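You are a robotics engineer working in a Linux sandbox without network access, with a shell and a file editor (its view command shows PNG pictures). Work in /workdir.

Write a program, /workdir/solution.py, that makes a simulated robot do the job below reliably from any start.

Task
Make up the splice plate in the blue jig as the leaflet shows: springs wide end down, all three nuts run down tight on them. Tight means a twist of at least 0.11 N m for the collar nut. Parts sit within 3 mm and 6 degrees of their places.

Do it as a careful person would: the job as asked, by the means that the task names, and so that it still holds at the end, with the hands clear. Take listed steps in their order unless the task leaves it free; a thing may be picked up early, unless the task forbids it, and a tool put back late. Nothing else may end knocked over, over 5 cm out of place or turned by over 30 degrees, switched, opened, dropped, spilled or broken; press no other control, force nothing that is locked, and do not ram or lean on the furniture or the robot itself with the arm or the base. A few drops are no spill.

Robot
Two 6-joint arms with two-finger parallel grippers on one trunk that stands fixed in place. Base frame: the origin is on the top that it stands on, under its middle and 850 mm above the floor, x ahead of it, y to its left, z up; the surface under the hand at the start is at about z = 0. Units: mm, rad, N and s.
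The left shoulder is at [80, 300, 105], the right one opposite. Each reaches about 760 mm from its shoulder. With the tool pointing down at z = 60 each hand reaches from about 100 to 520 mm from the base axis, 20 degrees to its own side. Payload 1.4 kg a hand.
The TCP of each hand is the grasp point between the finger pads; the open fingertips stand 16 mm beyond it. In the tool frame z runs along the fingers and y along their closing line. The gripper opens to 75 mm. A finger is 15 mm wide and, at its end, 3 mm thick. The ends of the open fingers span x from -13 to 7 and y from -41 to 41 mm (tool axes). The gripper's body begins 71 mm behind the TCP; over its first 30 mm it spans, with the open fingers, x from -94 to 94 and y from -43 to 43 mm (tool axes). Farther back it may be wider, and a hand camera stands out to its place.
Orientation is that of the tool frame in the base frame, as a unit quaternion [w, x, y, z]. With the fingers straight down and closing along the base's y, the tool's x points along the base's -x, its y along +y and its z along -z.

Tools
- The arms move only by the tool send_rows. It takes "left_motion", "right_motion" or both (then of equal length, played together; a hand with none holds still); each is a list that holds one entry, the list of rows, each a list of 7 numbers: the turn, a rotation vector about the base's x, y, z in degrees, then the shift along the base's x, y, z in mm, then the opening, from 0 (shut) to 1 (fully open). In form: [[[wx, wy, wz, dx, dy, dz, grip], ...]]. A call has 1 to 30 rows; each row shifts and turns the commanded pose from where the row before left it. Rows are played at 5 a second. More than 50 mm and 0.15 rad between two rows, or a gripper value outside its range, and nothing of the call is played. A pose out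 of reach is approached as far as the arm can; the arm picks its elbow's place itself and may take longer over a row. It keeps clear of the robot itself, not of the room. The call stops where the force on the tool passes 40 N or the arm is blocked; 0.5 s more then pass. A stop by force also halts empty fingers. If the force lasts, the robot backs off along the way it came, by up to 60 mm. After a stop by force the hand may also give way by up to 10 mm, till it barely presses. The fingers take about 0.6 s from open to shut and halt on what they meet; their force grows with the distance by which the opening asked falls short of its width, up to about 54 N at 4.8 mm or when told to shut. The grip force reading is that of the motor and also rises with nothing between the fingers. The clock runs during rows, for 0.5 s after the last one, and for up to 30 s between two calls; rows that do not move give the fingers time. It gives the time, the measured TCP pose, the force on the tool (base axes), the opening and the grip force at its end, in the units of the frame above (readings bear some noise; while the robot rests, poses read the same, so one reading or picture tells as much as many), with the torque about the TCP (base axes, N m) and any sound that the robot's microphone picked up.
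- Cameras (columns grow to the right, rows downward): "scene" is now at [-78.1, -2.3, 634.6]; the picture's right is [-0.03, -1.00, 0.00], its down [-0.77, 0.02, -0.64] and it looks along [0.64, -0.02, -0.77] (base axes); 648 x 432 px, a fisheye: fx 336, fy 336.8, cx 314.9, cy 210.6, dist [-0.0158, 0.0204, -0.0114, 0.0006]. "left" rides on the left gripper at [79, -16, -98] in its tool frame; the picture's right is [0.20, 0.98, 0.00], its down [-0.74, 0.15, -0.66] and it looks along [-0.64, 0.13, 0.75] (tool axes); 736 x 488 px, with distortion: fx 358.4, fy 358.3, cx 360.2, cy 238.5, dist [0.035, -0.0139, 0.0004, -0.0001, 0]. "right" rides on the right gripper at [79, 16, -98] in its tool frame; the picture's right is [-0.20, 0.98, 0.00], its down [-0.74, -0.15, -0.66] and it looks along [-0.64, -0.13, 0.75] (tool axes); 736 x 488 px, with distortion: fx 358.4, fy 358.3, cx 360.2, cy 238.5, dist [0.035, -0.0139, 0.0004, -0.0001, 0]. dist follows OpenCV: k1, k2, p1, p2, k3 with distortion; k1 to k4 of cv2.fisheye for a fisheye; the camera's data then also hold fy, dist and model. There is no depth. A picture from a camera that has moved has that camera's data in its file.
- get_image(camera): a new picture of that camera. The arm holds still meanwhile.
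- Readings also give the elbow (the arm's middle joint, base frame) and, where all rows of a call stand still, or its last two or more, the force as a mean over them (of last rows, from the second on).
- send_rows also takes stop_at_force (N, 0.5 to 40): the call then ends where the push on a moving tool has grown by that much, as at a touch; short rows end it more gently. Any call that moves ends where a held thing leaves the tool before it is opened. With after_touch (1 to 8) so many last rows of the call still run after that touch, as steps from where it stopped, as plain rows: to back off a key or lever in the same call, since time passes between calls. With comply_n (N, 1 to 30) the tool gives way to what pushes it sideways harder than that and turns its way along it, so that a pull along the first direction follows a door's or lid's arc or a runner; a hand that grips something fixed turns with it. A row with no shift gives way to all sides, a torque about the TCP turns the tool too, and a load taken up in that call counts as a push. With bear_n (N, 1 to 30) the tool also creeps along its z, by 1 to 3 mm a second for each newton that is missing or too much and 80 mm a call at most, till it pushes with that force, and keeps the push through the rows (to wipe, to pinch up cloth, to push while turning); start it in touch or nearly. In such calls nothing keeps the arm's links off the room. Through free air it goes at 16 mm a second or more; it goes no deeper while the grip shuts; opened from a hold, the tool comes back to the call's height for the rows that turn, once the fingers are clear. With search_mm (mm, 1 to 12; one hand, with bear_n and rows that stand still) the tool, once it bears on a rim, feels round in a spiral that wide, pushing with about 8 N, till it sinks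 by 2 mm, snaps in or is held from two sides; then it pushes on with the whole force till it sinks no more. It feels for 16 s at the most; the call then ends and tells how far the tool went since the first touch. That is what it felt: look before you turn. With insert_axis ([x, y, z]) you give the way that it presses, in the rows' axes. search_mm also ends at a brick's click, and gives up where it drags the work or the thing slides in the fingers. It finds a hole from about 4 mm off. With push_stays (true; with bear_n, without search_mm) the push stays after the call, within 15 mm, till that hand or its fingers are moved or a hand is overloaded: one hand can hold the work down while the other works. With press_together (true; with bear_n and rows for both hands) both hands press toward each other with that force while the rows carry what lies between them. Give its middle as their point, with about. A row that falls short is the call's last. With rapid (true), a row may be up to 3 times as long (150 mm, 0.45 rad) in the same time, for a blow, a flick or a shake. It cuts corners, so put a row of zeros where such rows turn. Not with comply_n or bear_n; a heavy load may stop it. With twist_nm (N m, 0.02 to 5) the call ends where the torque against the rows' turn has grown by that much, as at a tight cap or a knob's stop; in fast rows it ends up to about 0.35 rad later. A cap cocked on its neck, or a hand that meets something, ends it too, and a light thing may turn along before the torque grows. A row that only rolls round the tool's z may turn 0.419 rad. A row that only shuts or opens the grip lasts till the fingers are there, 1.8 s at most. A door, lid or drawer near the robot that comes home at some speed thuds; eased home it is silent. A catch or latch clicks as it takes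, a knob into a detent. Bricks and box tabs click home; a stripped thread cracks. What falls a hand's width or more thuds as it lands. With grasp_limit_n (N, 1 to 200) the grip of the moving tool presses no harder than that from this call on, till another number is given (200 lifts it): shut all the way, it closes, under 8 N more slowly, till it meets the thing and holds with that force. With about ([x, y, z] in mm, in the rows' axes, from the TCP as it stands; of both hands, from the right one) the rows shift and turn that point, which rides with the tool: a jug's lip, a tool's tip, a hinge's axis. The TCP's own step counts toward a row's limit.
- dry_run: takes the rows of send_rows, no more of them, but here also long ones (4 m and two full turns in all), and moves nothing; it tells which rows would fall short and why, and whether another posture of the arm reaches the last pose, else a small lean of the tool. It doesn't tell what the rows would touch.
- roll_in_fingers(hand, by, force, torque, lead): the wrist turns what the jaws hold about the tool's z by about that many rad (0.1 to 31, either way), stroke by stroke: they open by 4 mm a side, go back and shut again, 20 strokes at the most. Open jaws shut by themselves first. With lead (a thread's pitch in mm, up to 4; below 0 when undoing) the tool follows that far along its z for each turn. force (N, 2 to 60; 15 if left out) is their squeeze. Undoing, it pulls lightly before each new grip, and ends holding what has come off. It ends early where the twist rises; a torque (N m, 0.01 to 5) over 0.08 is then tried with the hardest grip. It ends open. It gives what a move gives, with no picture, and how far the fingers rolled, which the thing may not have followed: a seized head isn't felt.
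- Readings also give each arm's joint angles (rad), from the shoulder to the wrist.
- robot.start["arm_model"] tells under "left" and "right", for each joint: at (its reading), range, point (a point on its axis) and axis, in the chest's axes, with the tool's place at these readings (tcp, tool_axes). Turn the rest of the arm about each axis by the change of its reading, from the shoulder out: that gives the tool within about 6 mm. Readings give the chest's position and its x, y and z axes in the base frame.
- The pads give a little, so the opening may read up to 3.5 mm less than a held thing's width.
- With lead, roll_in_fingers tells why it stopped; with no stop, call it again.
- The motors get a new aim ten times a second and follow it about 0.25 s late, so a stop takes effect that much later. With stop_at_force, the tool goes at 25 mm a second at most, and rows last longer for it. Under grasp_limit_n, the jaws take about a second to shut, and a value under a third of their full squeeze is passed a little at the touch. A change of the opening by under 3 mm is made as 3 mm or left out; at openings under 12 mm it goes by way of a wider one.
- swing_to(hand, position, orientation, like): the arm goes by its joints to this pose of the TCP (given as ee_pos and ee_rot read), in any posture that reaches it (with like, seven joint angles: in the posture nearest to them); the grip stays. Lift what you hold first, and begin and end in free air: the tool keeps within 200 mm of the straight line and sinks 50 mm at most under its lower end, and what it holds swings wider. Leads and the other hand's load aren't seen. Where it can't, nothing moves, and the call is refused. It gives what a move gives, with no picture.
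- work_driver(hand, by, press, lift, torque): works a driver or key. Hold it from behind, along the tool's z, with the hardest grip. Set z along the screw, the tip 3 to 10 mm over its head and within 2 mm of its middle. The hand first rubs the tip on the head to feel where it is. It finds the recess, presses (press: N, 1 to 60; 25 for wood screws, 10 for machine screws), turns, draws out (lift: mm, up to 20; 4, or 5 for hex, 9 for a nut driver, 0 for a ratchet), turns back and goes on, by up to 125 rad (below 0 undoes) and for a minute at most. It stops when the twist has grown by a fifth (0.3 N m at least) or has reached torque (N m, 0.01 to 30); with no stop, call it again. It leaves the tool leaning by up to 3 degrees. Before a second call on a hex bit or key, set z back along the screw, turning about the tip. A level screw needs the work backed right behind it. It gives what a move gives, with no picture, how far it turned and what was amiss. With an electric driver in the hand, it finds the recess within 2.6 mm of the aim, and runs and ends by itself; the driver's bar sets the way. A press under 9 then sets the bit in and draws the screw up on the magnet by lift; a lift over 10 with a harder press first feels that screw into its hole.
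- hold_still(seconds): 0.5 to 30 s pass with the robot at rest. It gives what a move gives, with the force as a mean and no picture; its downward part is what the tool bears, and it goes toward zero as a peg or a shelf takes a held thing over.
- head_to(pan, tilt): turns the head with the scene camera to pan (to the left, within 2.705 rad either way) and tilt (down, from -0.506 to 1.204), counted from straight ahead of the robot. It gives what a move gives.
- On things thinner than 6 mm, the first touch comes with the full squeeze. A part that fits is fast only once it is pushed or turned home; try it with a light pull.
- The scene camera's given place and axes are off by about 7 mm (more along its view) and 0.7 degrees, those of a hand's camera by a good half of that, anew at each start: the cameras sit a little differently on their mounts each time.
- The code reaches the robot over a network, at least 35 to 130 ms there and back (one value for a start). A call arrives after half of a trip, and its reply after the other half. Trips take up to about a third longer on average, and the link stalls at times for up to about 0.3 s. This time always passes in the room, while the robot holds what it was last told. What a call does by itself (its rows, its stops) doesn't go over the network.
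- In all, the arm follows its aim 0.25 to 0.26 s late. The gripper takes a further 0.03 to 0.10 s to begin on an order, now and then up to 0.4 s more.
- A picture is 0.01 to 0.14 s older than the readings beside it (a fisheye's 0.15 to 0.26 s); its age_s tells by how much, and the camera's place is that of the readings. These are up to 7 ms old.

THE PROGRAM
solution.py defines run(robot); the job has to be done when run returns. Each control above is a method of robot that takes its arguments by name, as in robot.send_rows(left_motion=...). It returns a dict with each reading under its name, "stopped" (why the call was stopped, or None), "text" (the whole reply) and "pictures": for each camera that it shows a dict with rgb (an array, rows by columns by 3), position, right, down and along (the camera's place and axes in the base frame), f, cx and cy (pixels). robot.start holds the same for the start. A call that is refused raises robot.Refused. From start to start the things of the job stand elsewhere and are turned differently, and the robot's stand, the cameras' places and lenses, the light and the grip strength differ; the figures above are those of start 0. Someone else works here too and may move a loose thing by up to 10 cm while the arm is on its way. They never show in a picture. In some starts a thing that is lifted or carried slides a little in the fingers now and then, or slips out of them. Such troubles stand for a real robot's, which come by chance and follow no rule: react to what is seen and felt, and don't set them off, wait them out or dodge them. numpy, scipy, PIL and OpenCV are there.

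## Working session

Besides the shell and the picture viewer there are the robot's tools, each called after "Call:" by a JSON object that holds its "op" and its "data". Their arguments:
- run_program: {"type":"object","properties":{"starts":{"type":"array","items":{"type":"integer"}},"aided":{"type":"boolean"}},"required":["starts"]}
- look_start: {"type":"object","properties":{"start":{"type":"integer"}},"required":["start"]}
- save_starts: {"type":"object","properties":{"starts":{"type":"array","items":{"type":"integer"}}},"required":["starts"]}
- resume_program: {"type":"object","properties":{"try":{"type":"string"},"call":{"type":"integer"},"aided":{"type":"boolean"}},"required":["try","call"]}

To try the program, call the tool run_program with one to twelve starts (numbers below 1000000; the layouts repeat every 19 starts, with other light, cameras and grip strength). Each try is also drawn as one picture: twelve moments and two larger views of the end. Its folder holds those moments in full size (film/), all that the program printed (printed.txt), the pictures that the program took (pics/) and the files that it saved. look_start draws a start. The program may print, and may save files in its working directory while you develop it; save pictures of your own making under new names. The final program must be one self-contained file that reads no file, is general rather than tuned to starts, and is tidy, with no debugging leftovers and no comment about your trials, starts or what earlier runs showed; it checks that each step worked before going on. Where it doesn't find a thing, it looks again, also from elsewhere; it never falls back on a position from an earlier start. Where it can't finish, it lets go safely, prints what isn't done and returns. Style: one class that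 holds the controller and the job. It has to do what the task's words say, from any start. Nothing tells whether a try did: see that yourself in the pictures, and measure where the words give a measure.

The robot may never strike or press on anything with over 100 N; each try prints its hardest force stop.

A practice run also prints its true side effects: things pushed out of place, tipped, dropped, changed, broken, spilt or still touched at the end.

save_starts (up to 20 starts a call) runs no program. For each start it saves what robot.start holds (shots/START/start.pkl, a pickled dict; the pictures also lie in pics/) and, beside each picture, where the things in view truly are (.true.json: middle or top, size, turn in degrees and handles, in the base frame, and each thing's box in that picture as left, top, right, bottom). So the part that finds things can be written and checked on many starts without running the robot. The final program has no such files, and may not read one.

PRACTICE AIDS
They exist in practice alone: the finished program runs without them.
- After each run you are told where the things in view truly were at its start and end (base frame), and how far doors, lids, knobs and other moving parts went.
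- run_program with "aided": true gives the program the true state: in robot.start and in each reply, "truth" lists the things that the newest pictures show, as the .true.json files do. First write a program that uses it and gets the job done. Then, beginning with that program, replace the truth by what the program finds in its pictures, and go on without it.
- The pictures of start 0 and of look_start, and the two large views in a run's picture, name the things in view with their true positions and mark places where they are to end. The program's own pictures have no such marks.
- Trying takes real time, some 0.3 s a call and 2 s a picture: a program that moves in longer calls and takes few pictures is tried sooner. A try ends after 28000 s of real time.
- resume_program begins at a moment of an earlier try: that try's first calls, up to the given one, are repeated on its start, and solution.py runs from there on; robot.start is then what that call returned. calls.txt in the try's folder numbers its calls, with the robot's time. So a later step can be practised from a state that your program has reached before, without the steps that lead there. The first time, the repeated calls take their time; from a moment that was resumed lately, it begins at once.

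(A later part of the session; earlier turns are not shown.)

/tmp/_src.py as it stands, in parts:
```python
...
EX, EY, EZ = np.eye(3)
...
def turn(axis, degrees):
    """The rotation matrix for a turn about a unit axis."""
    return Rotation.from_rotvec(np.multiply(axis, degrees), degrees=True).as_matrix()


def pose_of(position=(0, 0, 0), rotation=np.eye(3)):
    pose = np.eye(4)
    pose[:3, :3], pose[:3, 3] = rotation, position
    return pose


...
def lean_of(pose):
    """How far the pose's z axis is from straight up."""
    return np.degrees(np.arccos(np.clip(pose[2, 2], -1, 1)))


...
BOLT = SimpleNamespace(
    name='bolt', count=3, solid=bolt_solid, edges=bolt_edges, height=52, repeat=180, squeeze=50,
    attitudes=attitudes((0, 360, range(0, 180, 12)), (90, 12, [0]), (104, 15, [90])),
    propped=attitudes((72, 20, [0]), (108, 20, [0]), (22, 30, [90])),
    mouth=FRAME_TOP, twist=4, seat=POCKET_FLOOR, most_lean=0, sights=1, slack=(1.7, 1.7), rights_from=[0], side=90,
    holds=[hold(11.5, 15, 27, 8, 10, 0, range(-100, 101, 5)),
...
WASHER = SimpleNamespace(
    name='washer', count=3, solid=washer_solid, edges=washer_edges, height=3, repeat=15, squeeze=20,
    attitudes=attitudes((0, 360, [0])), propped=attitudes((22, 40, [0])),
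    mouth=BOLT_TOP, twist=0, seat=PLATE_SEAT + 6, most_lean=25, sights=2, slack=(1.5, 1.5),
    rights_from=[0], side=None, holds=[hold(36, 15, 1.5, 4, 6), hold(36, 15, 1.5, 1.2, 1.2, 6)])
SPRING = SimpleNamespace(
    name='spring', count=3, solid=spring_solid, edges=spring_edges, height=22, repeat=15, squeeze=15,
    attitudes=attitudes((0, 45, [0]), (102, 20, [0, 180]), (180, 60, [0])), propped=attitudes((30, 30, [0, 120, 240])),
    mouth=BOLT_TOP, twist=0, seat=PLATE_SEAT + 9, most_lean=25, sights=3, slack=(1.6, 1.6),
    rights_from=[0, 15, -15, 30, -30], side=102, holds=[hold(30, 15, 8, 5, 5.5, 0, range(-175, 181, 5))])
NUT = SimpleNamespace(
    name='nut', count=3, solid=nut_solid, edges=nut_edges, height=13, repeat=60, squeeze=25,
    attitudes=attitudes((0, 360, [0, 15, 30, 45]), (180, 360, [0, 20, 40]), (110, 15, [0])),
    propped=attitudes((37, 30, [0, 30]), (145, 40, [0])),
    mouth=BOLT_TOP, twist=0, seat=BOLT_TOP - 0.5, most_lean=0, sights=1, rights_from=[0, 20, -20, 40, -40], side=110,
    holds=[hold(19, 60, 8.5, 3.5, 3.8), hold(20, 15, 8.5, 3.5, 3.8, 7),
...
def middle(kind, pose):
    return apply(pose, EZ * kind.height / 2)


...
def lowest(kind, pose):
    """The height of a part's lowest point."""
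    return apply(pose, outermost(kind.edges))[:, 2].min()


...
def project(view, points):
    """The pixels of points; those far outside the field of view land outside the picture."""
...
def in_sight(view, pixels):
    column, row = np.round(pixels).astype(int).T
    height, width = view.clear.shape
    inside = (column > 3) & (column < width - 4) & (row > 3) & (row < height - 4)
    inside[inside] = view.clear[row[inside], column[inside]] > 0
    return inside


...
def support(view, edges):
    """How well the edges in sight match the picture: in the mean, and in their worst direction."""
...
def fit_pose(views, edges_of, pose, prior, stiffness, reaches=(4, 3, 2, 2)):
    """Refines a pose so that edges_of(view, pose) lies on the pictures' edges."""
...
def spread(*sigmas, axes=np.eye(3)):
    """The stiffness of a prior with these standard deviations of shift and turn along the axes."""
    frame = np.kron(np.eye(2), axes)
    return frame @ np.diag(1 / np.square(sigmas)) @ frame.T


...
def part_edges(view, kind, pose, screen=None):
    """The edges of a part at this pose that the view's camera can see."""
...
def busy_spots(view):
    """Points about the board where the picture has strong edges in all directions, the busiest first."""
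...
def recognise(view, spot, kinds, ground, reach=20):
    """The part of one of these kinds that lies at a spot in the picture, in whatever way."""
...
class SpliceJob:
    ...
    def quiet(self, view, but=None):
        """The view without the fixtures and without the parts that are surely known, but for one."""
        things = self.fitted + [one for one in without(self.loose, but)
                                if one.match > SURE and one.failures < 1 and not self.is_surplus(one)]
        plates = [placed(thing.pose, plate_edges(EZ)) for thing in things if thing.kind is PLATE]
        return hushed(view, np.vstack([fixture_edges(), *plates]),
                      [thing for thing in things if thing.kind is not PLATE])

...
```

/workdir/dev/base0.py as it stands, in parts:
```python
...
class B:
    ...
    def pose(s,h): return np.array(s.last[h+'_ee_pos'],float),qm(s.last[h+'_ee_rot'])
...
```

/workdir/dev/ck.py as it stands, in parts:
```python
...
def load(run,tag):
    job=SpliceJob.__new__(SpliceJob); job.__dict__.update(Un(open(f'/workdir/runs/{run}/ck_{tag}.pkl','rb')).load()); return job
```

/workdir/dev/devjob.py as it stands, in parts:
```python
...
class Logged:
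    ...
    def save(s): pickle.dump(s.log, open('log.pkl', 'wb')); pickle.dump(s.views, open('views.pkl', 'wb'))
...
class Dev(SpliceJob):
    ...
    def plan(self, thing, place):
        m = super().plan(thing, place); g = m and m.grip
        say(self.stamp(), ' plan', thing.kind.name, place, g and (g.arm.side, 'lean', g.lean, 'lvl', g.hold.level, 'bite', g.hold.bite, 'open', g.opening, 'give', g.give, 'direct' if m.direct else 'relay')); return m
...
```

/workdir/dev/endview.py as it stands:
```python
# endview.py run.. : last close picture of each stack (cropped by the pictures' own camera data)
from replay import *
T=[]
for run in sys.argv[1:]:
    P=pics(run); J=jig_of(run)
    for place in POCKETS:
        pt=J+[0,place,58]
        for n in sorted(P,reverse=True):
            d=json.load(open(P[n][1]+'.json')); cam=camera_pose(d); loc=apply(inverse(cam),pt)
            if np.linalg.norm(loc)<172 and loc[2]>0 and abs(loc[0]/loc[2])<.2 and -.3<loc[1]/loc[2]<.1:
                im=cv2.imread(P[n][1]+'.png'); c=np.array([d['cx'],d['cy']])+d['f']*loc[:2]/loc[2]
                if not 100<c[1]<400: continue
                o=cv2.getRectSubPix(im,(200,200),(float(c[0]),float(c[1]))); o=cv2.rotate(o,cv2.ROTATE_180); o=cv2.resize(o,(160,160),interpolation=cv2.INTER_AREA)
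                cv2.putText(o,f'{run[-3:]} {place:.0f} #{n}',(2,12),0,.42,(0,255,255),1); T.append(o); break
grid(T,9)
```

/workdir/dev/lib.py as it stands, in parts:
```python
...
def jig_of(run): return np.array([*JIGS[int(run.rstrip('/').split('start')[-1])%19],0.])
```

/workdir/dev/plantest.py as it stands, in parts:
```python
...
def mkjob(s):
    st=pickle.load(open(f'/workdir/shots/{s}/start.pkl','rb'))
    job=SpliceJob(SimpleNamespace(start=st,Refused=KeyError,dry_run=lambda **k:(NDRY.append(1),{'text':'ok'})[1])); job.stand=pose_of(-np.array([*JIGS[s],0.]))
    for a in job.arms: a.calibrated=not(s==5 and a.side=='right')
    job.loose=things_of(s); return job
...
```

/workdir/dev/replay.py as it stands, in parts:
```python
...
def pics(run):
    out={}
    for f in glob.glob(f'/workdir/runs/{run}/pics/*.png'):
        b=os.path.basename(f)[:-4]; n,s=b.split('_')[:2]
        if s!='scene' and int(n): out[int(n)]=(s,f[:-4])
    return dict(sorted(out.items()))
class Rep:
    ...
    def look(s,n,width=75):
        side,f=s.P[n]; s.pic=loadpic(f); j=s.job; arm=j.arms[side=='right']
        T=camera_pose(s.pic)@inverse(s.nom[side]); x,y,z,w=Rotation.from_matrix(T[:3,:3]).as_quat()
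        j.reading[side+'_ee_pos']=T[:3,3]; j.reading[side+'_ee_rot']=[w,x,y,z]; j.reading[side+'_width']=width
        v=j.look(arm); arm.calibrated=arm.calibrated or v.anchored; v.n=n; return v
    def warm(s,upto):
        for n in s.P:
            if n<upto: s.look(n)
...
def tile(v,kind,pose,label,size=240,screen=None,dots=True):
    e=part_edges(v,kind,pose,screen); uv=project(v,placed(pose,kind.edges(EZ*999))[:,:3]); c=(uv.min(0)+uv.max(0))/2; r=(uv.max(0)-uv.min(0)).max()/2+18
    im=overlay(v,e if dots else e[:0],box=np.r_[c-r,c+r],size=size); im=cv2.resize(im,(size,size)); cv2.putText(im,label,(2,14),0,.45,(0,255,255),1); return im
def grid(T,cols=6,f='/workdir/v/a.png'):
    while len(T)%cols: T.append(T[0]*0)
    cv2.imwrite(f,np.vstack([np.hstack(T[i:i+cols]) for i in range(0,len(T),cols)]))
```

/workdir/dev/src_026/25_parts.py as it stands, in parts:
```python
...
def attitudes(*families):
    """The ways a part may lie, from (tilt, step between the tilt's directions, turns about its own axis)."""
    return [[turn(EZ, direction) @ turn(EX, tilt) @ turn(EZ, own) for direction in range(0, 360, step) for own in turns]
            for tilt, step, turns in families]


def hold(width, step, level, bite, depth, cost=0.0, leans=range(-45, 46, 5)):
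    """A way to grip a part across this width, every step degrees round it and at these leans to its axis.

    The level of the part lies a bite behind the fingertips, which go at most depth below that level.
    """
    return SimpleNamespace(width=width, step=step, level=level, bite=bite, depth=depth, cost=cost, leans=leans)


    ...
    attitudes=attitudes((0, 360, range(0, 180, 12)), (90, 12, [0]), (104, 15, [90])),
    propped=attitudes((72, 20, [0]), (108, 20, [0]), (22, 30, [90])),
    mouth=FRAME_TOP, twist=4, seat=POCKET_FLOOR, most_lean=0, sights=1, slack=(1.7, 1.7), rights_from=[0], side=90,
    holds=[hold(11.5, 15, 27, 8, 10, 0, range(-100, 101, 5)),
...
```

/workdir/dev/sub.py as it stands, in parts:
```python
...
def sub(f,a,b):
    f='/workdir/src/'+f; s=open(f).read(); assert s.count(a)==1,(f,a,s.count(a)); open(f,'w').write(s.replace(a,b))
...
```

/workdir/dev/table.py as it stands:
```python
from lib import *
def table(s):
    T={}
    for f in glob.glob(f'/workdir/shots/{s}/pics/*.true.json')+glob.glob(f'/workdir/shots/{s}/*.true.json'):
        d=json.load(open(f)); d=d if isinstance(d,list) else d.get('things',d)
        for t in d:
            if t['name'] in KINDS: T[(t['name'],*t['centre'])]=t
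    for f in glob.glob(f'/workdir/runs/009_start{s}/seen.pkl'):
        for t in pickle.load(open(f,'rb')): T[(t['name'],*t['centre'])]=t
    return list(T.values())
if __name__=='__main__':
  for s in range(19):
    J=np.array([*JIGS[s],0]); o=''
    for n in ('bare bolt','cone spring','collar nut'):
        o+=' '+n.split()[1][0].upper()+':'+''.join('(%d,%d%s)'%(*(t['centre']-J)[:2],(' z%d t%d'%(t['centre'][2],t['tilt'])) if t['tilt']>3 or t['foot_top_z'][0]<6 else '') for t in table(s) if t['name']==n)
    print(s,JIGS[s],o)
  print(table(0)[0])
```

View /workdir/runs/026_start273/film.png

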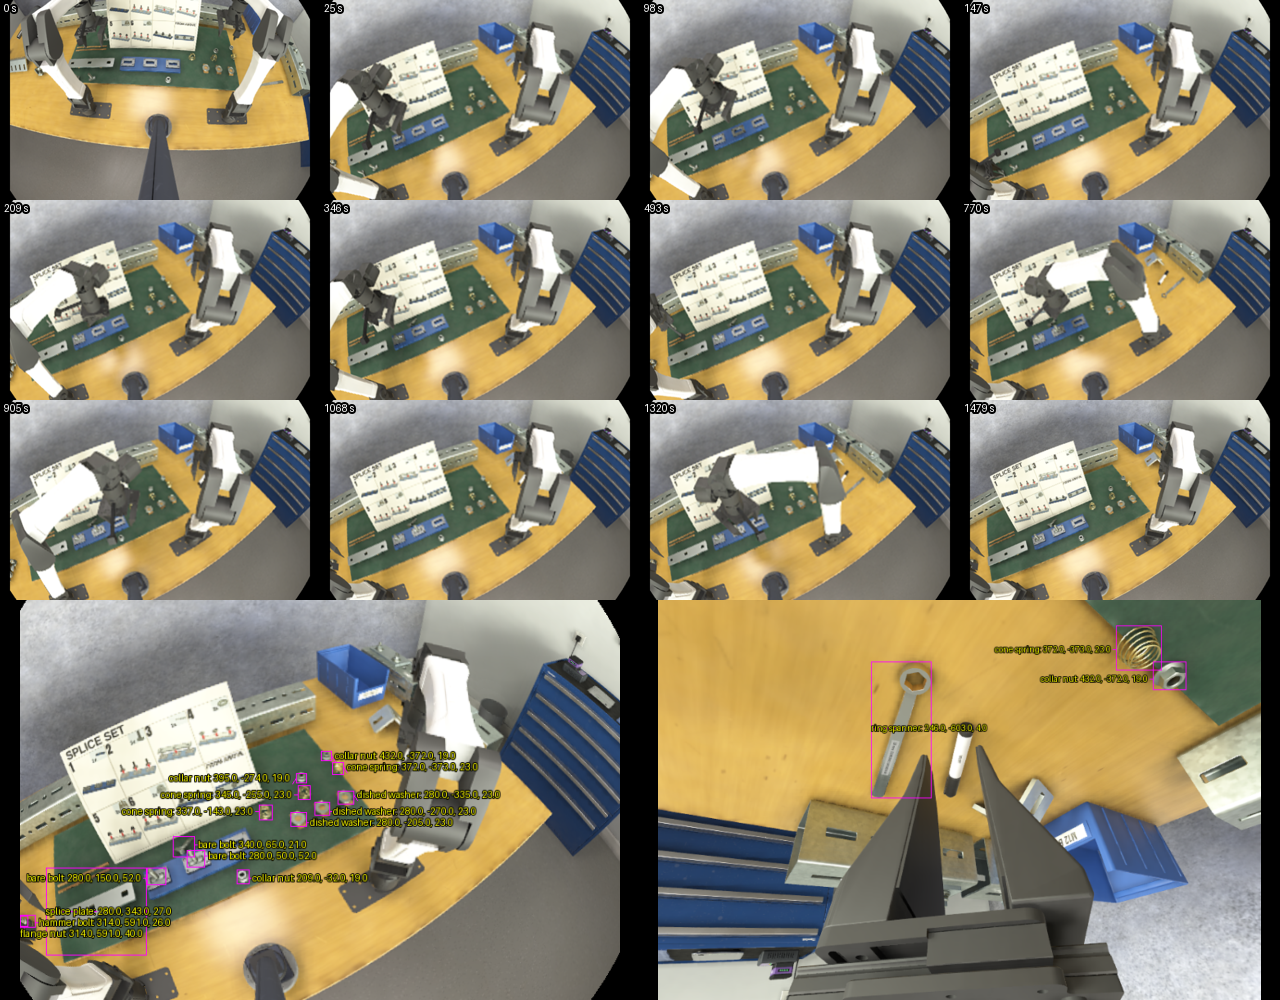

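```bash
cd /workdir/dev; export OMP_NUM_THREADS=1 OPENBLAS_NUM_THREADS=1; python - <<'E'
from replay import *
run='026_start273'; P=pics(run); J=jig_of(run); T=[]
for n in (122,139,141,144,146,160,172,175,177,180,194,209):
    im=cv2.imread(P[n][1]+'.png'); im=cv2.resize(cv2.rotate(im,cv2.ROTATE_180),None,fx=.5,fy=.5,interpolation=cv2.INTER_AREA); cv2.putText(im,str(n),(2,14),0,.5,(0,255,255),1); T.append(im)
grid(T,4)
E
```

```text
(no output)
```

View /workdir/v/a.png

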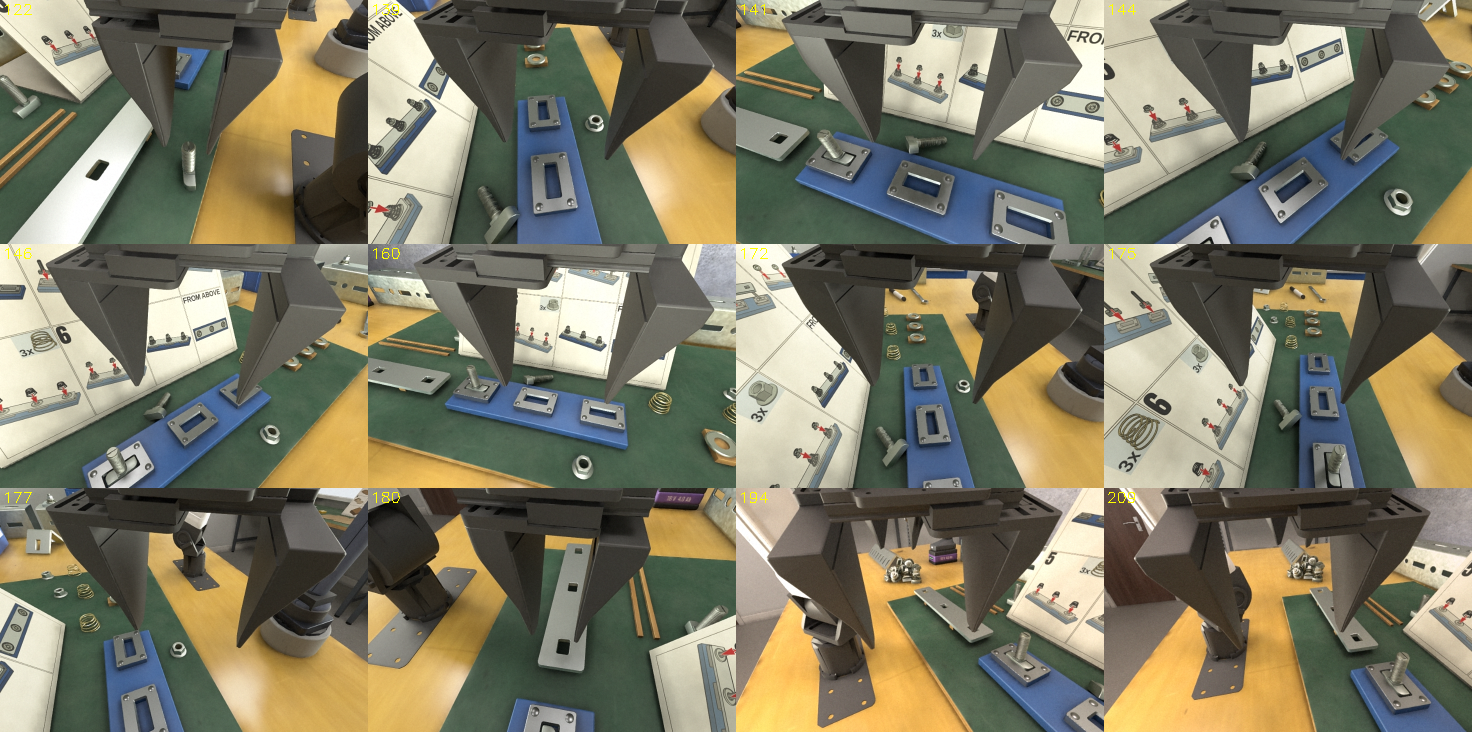

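```bash
cd /workdir/dev; export OMP_NUM_THREADS=1 OPENBLAS_NUM_THREADS=1; cat > t273.py <<'E'
from replay import *
run='026_start273'; R=Rep(run); j=R.job; R.warm(113); spot=np.array([60,15,21.]); T=[]
j.fitted.append(SimpleNamespace(kind=BOLT,place=100.,pose=pose_of((0,100,BOLT.seat),turn(EZ,90)),match=1))
V={}
for n in R.P:
    if n<139 or n>178: continue
    v=R.look(n); V[n]=v
    if not in_sight(v,project(v,spot[None]))[0]: continue
    q=j.quiet(v); b=[s.round() for s in busy_spots(q) if np.linalg.norm((s-spot)[:2])<45]
    th=recognise(q,b[0] if b else spot,[BOLT,WASHER,SPRING,NUT],j.ground)
    print(n,'d%.0f'%np.linalg.norm(v.pose[:3,3]-spot),b,th.kind and (th.kind.name,round(th.match,2),middle(th.kind,th.pose).round(),round(lean_of(th.pose)),round(th.pose[2,0],2)))
    T.append(tile(v,th.kind or BOLT,th.pose if th.kind else pose_of(spot-[0,0,26]),str(n),240,dots=bool(th.kind)))
grid(T,6)
pickle.dump({n:{k:x for k,x in vars(v).items() if k!='arm'} for n,v in V.items()},open('/tmp/v273.pkl','wb'))
E
python t273.py
```

```text
139 d204 [array([56., 17., 20.]), array([61., 44., 20.])] ('bolt', np.float64(0.22), array([60., 15., 18.]), 90, np.float64(-0.02))
141 d235 [array([53., 33., 20.]), array([68., -1., 20.])] ('bolt', np.float64(0.24), array([59., 11., 18.]), 90, np.float64(0.0))
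144 d226 [array([51., 26., 20.]), array([68., -0., 20.])] ('bolt', np.float64(0.23), array([57., 16., 19.]), 88, np.float64(0.0))
146 d292 [array([50., 23., 20.])] ('bolt', np.float64(0.31), array([58., 14., 18.]), 89, np.float64(-0.0))
148 d314 [array([50., 24., 20.])] ('bolt', np.float64(0.31), array([58., 15., 18.]), 90, np.float64(0.0))
151 d261 [array([50., 27., 20.])] ('bolt', np.float64(0.24), array([58., 16., 19.]), 89, np.float64(0.01))
153 d332 [array([50., 20., 20.])] ('bolt', np.float64(0.3), array([65., 25., 26.]), 110, np.float64(-0.06))
155 d353 [array([51., 22., 20.])] ('bolt', np.float64(0.26), array([59., 15., 18.]), 90, np.float64(-0.01))
158 d303 [array([52., 34., 20.]), array([71., -5., 20.])] ('bolt', np.float64(0.23), array([58., 12., 18.]), 91, np.float64(-0.0))
160 d334 [array([53., 33., 20.]), array([72., -6., 20.])] ('bolt', np.float64(0.23), array([60.,  9., 26.]), 72, np.float64(-0.06))
163 d268 [array([51., 31., 20.]), array([70., -5., 20.])] ('bolt', np.float64(0.33), array([58., 13., 18.]), 89, np.float64(-0.0))
165 d281 [array([50., 34., 20.]), array([71., -5., 20.])] ('bolt', np.float64(0.27), array([59., 12., 18.]), 91, np.float64(0.0))
168 d367 [] ('bolt', np.float64(0.26), array([61.,  3., 26.]), 73, np.float64(0.05))
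170 d373 [] ('spring', np.float64(0.2), array([72.,  6., 23.]), 0, np.float64(0.0))
172 d261 [array([52., 17., 20.]), array([62., 43., 20.])] ('bolt', np.float64(0.4), array([60., 16., 18.]), 89, np.float64(-0.01))
175 d284 [array([54., 19., 20.])] ('bolt', np.float64(0.39), array([69., 17., 28.]), 66, np.float64(-0.05))
```

View /workdir/v/a.png

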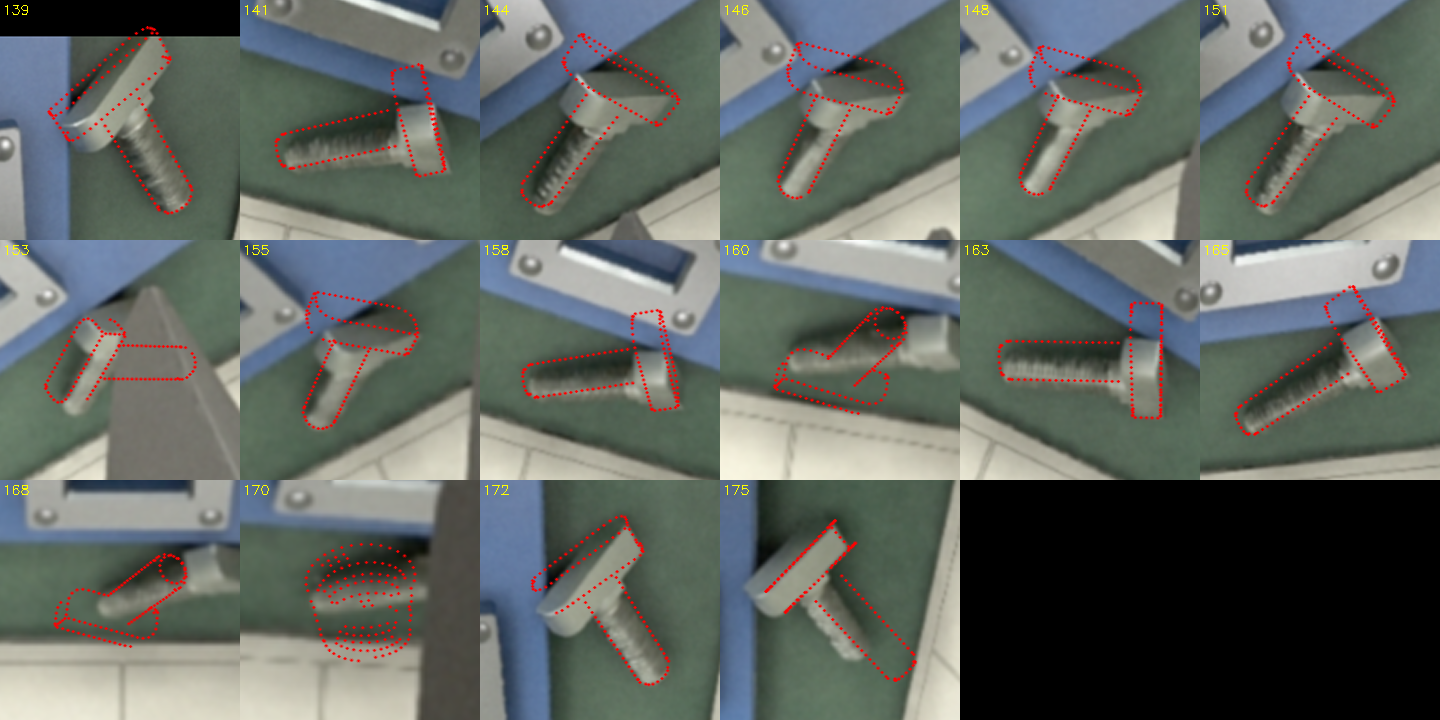

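```bash
cd /workdir/dev; export OMP_NUM_THREADS=1 OPENBLAS_NUM_THREADS=1; cat > t273b.py <<'E'
from replay import *
V={n:SimpleNamespace(**d) for n,d in pickle.load(open('/tmp/v273.pkl','rb')).items()}
best=(0,None)
for own in (-45,-30,30,45):
  for yaw in (30,37,44):
    R=turn(EZ,yaw)@turn(EX,96)@turn(EZ,own); p=pose_of(np.array([60,15,21.])-R@(EZ*26),R)
    views=[V[n] for n in (139,141,144,163,172)]
    p=fit_pose(views,lambda v,q:part_edges(v,BOLT,q),p,p,spread(3,3,3,10,10,10),(6,5,4,3,2,2))
    m=np.mean([support(v,part_edges(v,BOLT,p)) for v in views])
    if m>best[0]: best=(m,p)
p=best[1]; print(best[0],middle(BOLT,p),lean_of(p),'roll',np.degrees(np.arcsin(p[2,0])),'low',lowest(BOLT,p)); np.save('/tmp/p273.npy',p)
print([round(float(np.mean(support(V[n],part_edges(V[n],BOLT,p)))),2) for n in V])
E
python t273b.py; cat plantest.py | head -50
```

```text
0.48692510153175805 [60.24 14.74 21.38] 98.60075893627628 roll -34.47307707566499 low 11.801086806628383
[0.43, 0.52, 0.48, 0.52, 0.52, 0.5, 0.37, 0.51, 0.45, 0.4, 0.43, 0.39, 0.42, 0.16, 0.58, 0.64, 0.0]
from lib import *
from table import table
import time
NDRY=[]
def things_of(s):
    J=np.array([*JIGS[s],0]); out=[]
    for t in table(s):
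        k=KINDS[t['name']]; c=np.array(t['centre'])-J
        Rm=turn(EZ,t['yaw'])
        if t['tilt']>3: Rm=(turn(EX,t['tilt'])@Rm) if t['tilt']<60 else Rm@turn(EX,t['tilt'])
        out.append(SimpleNamespace(kind=k,pose=pose_of(c-Rm[:,2]*k.height/2,Rm),match=1,failures=0))
    return out
def mkjob(s):
    st=pickle.load(open(f'/workdir/shots/{s}/start.pkl','rb'))
    job=SpliceJob(SimpleNamespace(start=st,Refused=KeyError,dry_run=lambda **k:(NDRY.append(1),{'text':'ok'})[1])); job.stand=pose_of(-np.array([*JIGS[s],0.]))
    for a in job.arms: a.calibrated=not(s==5 and a.side=='right')
    job.loose=things_of(s); return job
if __name__=='__main__':
  for s in map(int,sys.argv[1:]):
    job=mkjob(s); o=''; t0=time.time()
    for kind in (BOLT,PLATE,WASHER,SPRING,NUT):
        T=sorted([t for t in job.loose if t.kind is kind],key=lambda t:-t.pose[1,3]); o+=' | '+kind.name[0].upper()
        for t,place in zip(T,[0] if kind is PLATE else POCKETS):
            o+=' '
            for i in range(5):
                m=job.plan(t,place)
                if m is None: o+='NONE(%d,%d)'%tuple(t.pose[:2,3]); break
                g=m.grip; o+='%s%d'%(g.arm.side[0],g.lean)
                if m.direct:
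                    job.loose=without(job.loose,t); t.pose=pose_of((0,place,kind.seat),turn(EZ,90)); job.fitted.append(t); o+=('[%d %d]'%job.stroke_limits(g.arm,place) if kind is NUT else ''); break
                c,goal=job.best_goal(g.arm,t,inverse(g.pose),m.goals_for(g),g.hold.width+11); o+='>(%d,%d t%d)'%(*goal[:2,3],lean_of(goal)+.5)
                if lean_of(goal)<60: goal=pose_of((*goal[:2,3],12),turn(EZ,17))
                t.pose=goal
    print(s,o,'%.0fs'%(time.time()-t0),len(NDRY),flush=True)
```

```bash
cd /workdir/dev; export OMP_NUM_THREADS=1 OPENBLAS_NUM_THREADS=1; python - <<'E'
from sub import *
sub('25_parts.py','''    propped=attitudes((72, 20, [0]), (108, 20, [0]), (22, 30, [90])),
''','''    propped=attitudes(*[(tilt, 20, [0]) for tilt in (57, 72, 108, 122)], (22, 30, [90]),
                      (97, 20, [30, -30]), (102, 20, [55, -55])),
''')
E
time python t273.py; cat > t273c.py <<'E'
from plantest import *
job=mkjob(7); job.loose=[t for t in job.loose if t.kind is not BOLT]
for pl in (100.,0.): job.fitted.append(SimpleNamespace(kind=BOLT,place=pl,pose=pose_of((0,pl,BOLT.seat),turn(EZ,90)),match=1))
t=SimpleNamespace(kind=BOLT,pose=np.load('/tmp/p273.npy'),match=.5,failures=0); job.loose.append(t)
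for nf in (2,1):
    job.fitted=job.fitted[:nf]; t0=time.time()
    m=job.plan(t,-100.); g=m and m.grip
    print(m and (g.arm.side,g.lean,g.give,g.opening,g.hold.level,g.cost,g.taking,(t.pose@g.pose)[:3].round(2)),time.time()-t0)
E
python t273c.py; cat devjob.py | head -60; cat e7.py
```

```text
139 d204 [array([56., 17., 20.]), array([61., 44., 20.])] ('bolt', np.float64(0.34), array([60., 15., 22.]), 98, np.float64(-0.54))
141 d235 [array([53., 33., 20.]), array([68., -1., 20.])] ('bolt', np.float64(0.39), array([60., 15., 21.]), 98, np.float64(-0.53))
144 d226 [array([51., 26., 20.]), array([68., -0., 20.])] ('bolt', np.float64(0.46), array([60., 15., 21.]), 99, np.float64(-0.53))
146 d292 [array([50., 23., 20.])] ('bolt', np.float64(0.44), array([60., 15., 21.]), 98, np.float64(-0.51))
148 d314 [array([50., 24., 20.])] ('bolt', np.float64(0.41), array([61., 15., 21.]), 97, np.float64(-0.5))
151 d261 [array([50., 27., 20.])] ('bolt', np.float64(0.43), array([60., 15., 21.]), 99, np.float64(-0.52))
153 d332 [array([50., 20., 20.])] ('bolt', np.float64(0.3), array([65., 25., 26.]), 110, np.float64(-0.06))
155 d353 [array([51., 22., 20.])] ('bolt', np.float64(0.4), array([62., 15., 22.]), 97, np.float64(-0.55))
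158 d303 [array([52., 34., 20.]), array([71., -5., 20.])] ('bolt', np.float64(0.3), array([57.,  5., 23.]), 103, np.float64(-0.73))
160 d334 [array([53., 33., 20.]), array([72., -6., 20.])] ('bolt', np.float64(0.23), array([60.,  9., 26.]), 72, np.float64(-0.06))
163 d268 [array([51., 31., 20.]), array([70., -5., 20.])] ('bolt', np.float64(0.43), array([57., 12., 22.]), 98, np.float64(-0.56))
165 d281 [array([50., 34., 20.]), array([71., -5., 20.])] ('bolt', np.float64(0.27), array([59., 12., 18.]), 91, np.float64(0.0))
168 d367 [] ('bolt', np.float64(0.26), array([61.,  3., 26.]), 73, np.float64(0.05))
170 d373 [] ('spring', np.float64(0.2), array([72.,  6., 23.]), 0, np.float64(0.0))
172 d261 [array([52., 17., 20.]), array([62., 43., 20.])] ('bolt', np.float64(0.52), array([60., 15., 21.]), 98, np.float64(-0.52))
175 d284 [array([54., 19., 20.])] ('bolt', np.float64(0.6), array([60., 15., 21.]), 98, np.float64(-0.53))
('right', 105, 0.0, 22.5, 41, np.float64(23.599178825082245), np.float64(7.185583124019891), array([[-0.48,  0.83,  0.27, 65.08],
       [ 0.87,  0.49,  0.04,  1.82],
       [-0.1 ,  0.26, -0.96, 30.19]])) 5.048374891281128
('right', 100, 0.0, 22.5, 27, np.float64(19.371172076802296), np.float64(8.820542805327623), array([[-0.5 ,  0.83,  0.23, 58.59],
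       [ 0.87,  0.49,  0.11, 12.84],
       [-0.02,  0.26, -0.97, 30.41]])) 3.1364083290100098


# ======================================================================= development harness only
import pickle, time, traceback, os, sys
np.set_printoptions(linewidth=200, suppress=True, precision=2)
KINDS = {'bare bolt': BOLT, 'splice plate': PLATE, 'dished washer': WASHER, 'cone spring': SPRING, 'collar nut': NUT}
TNAME = {k.name: n for n, k in KINDS.items()}
JIGS={0:(280,100),1:(280,100),2:(280,0),3:(280,100),4:(230,50),5:(280,500),6:(230,150),7:(280,50),8:(230,100),9:(280,150),10:(280,100),11:(280,150),12:(230,100),13:(230,0),14:(230,200),15:(230,50),16:(280,150),17:(280,100),18:(280,200)}
START = int(os.getcwd().split('start')[-1].split('_')[0]); J = np.array([*JIGS[START % 19], 0.])
class Cap(Exception): pass
CAP = 2600
class Logged:
    def __init__(s, robot):
        s._r = robot; s.start = robot.start; s.Refused = robot.Refused; s.log = []; s.views = []
        s.tr = robot.start.get('truth'); s.n = 0
    def __getattr__(s, name):
        f = getattr(s._r, name)
        def call(**k):
            try: o = f(**k)
            except s.Refused as e:
                say('   REFUSED', s.n, name, str(e)[:300]); raise
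            s.n += 1
            if o.get('time_s', 0) > CAP: raise Cap()
            e = {a: b for a, b in o.items() if a != 'pictures'}
            if o.get('truth'): s.tr = o['truth']
            s.log.append((name, s.n, k, e, 0))
            if name == 'dry_run': say('   DRY', s.n, o['text'][:130]); return o
            if 'reach' in o['text'] or 'at its end' in o['text']: say('   SHORT', s.n, [l for l in o['text'].split('\n') if 'reach' in l or 'its end' in l][0][:150])
            if 'ound' in o['text'].replace('round', '').replace('found', ''): say('   SOUND', s.n, [l for l in o['text'].split('\n') if 'ound' in l][0][:150])
            if o.get('stopped'): say('   STOP', s.n, name, o['stopped'])
            return o
        return call
    def save(s): pickle.dump(s.log, open('log.pkl', 'wb')); pickle.dump(s.views, open('views.pkl', 'wb'))
LOGF = open('dev.txt', 'w')
def say(*a): print(*a, file=LOGF, flush=True)
def brief(job, arm, tag=''):
    r = job.reading; t = job.tool(arm)
    say(f"{job.robot.n:4d} t={r['time_s']:.0f} {tag:14s}", arm.side[0], t[:3, 3].round(1), (-t[:2, 2] * 57.3).round(1), 'yaw %.0f' % bearing(-t[:3, 0]), 'F', r[arm.side + '_wrist_force'], 'w', r[arm.side + '_width'], r[arm.side + '_gripper_force'])
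class Pk(pickle.Pickler):
    def persistent_id(s, o): return o.name if any(o is k for k in KINDS.values()) else None
class Un(pickle.Unpickler):
    def persistent_load(s, n): return KINDS[TNAME[n]]
def checkpoint(job, tag):
    job.reading = job.robot.hold_still(seconds=0.5)
    Pk(open(f'ck_{tag}.pkl', 'wb')).dump({k: v for k, v in job.__dict__.items() if k not in ('robot', 'troubles')}); say('CHECKPOINT', tag, job.robot.n); job.robot.save()
def restore(R, path):
    job = Dev.__new__(Dev); job.__dict__.update(Un(open(path, 'rb')).load()); job.robot = R; job.troubles = (RuntimeError, ValueError, cv2.error, R.Refused); job.reading = R.start; return job
def note(job): say('    ', [l for l in job.reading['text'].split('\n') if not l.startswith(('left_', 'right_', 'time_s', 'chest', 'head', 'truth'))])
def vs(job, kind, pose):
    c = middle(kind, pose); T = [t for t in job.robot.tr or [] if t['name'] == TNAME[kind.name]]
    o = f"{kind.name} {c.round(1)} lean {lean_of(pose):.1f} yaw {bearing(pose[:3, 0]):.0f}"
    if T:
        t = min(T, key=lambda t: np.linalg.norm(t['centre'] - J - c)); o += f" | true {t['centre'] - J} tilt {t['tilt']} yaw {t['yaw']}"
    return o
def truths(job, near=None):
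    return [(t['name'].split()[1], (t['centre'] - J).astype(int).tolist(), t['tilt'], int(t['yaw'])) for t in job.robot.tr or [] if t['name'] in KINDS and (near is None or np.abs(t['centre'] - J - [0, near, 0])[:2].max() < 30)]
class Dev(SpliceJob):
    def stamp(self): return f"{self.robot.n:4d} t{self.reading['time_s']:.0f}"
    def look(self, arm):
        t1 = self.tool(arm); v = super().look(arm); R = self.robot
def main(R, job):
    job.work(); R.get_image(camera='scene')
real	0m53.476s
user	0m55.580s
sys	0m1.815s
```

```bash
cd /workdir; ls; ls src dev | head -120; cat dev/build.sh; diff <(cat solution.py) dev/solution_026.py && echo same; diff -r src dev/src_026
```

```text
dev
pics
runs
shots
solution.py
src
start0
v
dev:
ba.py
base0.py
bias.py
bias2.py
build.sh
busy.py
cal0.pkl
calib0.py
calib1.py
calib2.py
calib3.py
calib4.py
ck.py
closing.py
cmd.py
dbg.py
det.py
det2.py
det3.py
det4.py
devjob.py
drift.py
dry.py
dry2.py
dry3.py
dry4.py
dryfit.pkl
e1.py
e10.py
e11.py
e12.py
e2.py
e3.py
e4.py
e5.py
e6.py
e7.py
e8.py
e9.py
ed.py
edgechk.py
endview.py
fake.py
fing.py
fing2.py
fing3.py
grain1.py
grain2.py
hist.py
jump.py
lg.sh
lib.py
loadstat.py
locstat.py
mc.py
mc2.py
mont.py
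mounts.py
mounts2.py
mv.py
names.py
nearleaf.py
nutlog.sh
nutstat.py
plantest.py
plot.py
pres.py
pres0.pkl
pres1.pkl
pres2.py
pres3.py
pres4.py
raw.py
rec.py
rec2.py
rec3.py
reg2.py
regchk.py
regview.py
rel2.py
rel3.py
rel4.py
rel5.py
relstat.py
replay.py
resid.py
ringf.py
s138.pkl
scan2.py
seatstat.py
seatview.py
seq.py
show.py
slides.py
solution_019.py
solution_025.py
solution_026.py
spr2.py
spring.py
src_014
src_015
src_015b
src_016
src_017
src_018
src_019
src_023
src_024
src_025
src_026
sub.py
surv.py
t.py
t109.py
t109b.py
t111.py
t125.py
t133.py
t133b.py
#!/bin/bash
# build.sh [experiment file]: concatenates src (+ experiment) into solution.py
cd /workdir
cat src/*.py > /tmp/sol.py
if [ -n "$1" ]; then cat dev/devjob.py "$1" >> /tmp/sol.py; fi
python -c "import ast;ast.parse(open('/tmp/sol.py').read())" && cp /tmp/sol.py solution.py && wc -l solution.py
same
diff -r src/25_parts.py dev/src_026/25_parts.py
97,98c97
<     propped=attitudes(*[(tilt, 20, [0]) for tilt in (57, 72, 108, 122)], (22, 30, [90]),
<                       (97, 20, [30, -30]), (102, 20, [55, -55])),
---
>     propped=attitudes((72, 20, [0]), (108, 20, [0]), (22, 30, [90])),
```

```bash
cd /workdir; wc -l solution.py src/*
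```

```text
  2210 solution.py
    83 src/10_geometry.py
   202 src/20_shapes.py
   201 src/25_parts.py
   247 src/30_vision.py
   194 src/35_recognise.py
    74 src/40_arm.py
   148 src/50_job.py
    98 src/55_motion.py
   242 src/60_plan.py
   173 src/65_moves.py
   107 src/70_measure.py
   217 src/75_handle.py
    75 src/80_nuts.py
   150 src/85_job.py
  4421 total
```

```bash
cd /workdir/dev; export OMP_NUM_THREADS=1 OPENBLAS_NUM_THREADS=1; python endview.py $(cd ../runs; ls -d 026*) 2>&1 | tail -5; ls ../runs/026_start273; tail -20 ../runs/026_start273/printed.txt
```

```text
calls.txt
film
film.png
pics
printed.txt
solution.py
Stopped, as no bolt was found.
Not fitted: 1 x bolt, 1 x plate, 3 x washer, 3 x spring, 3 x nut
```

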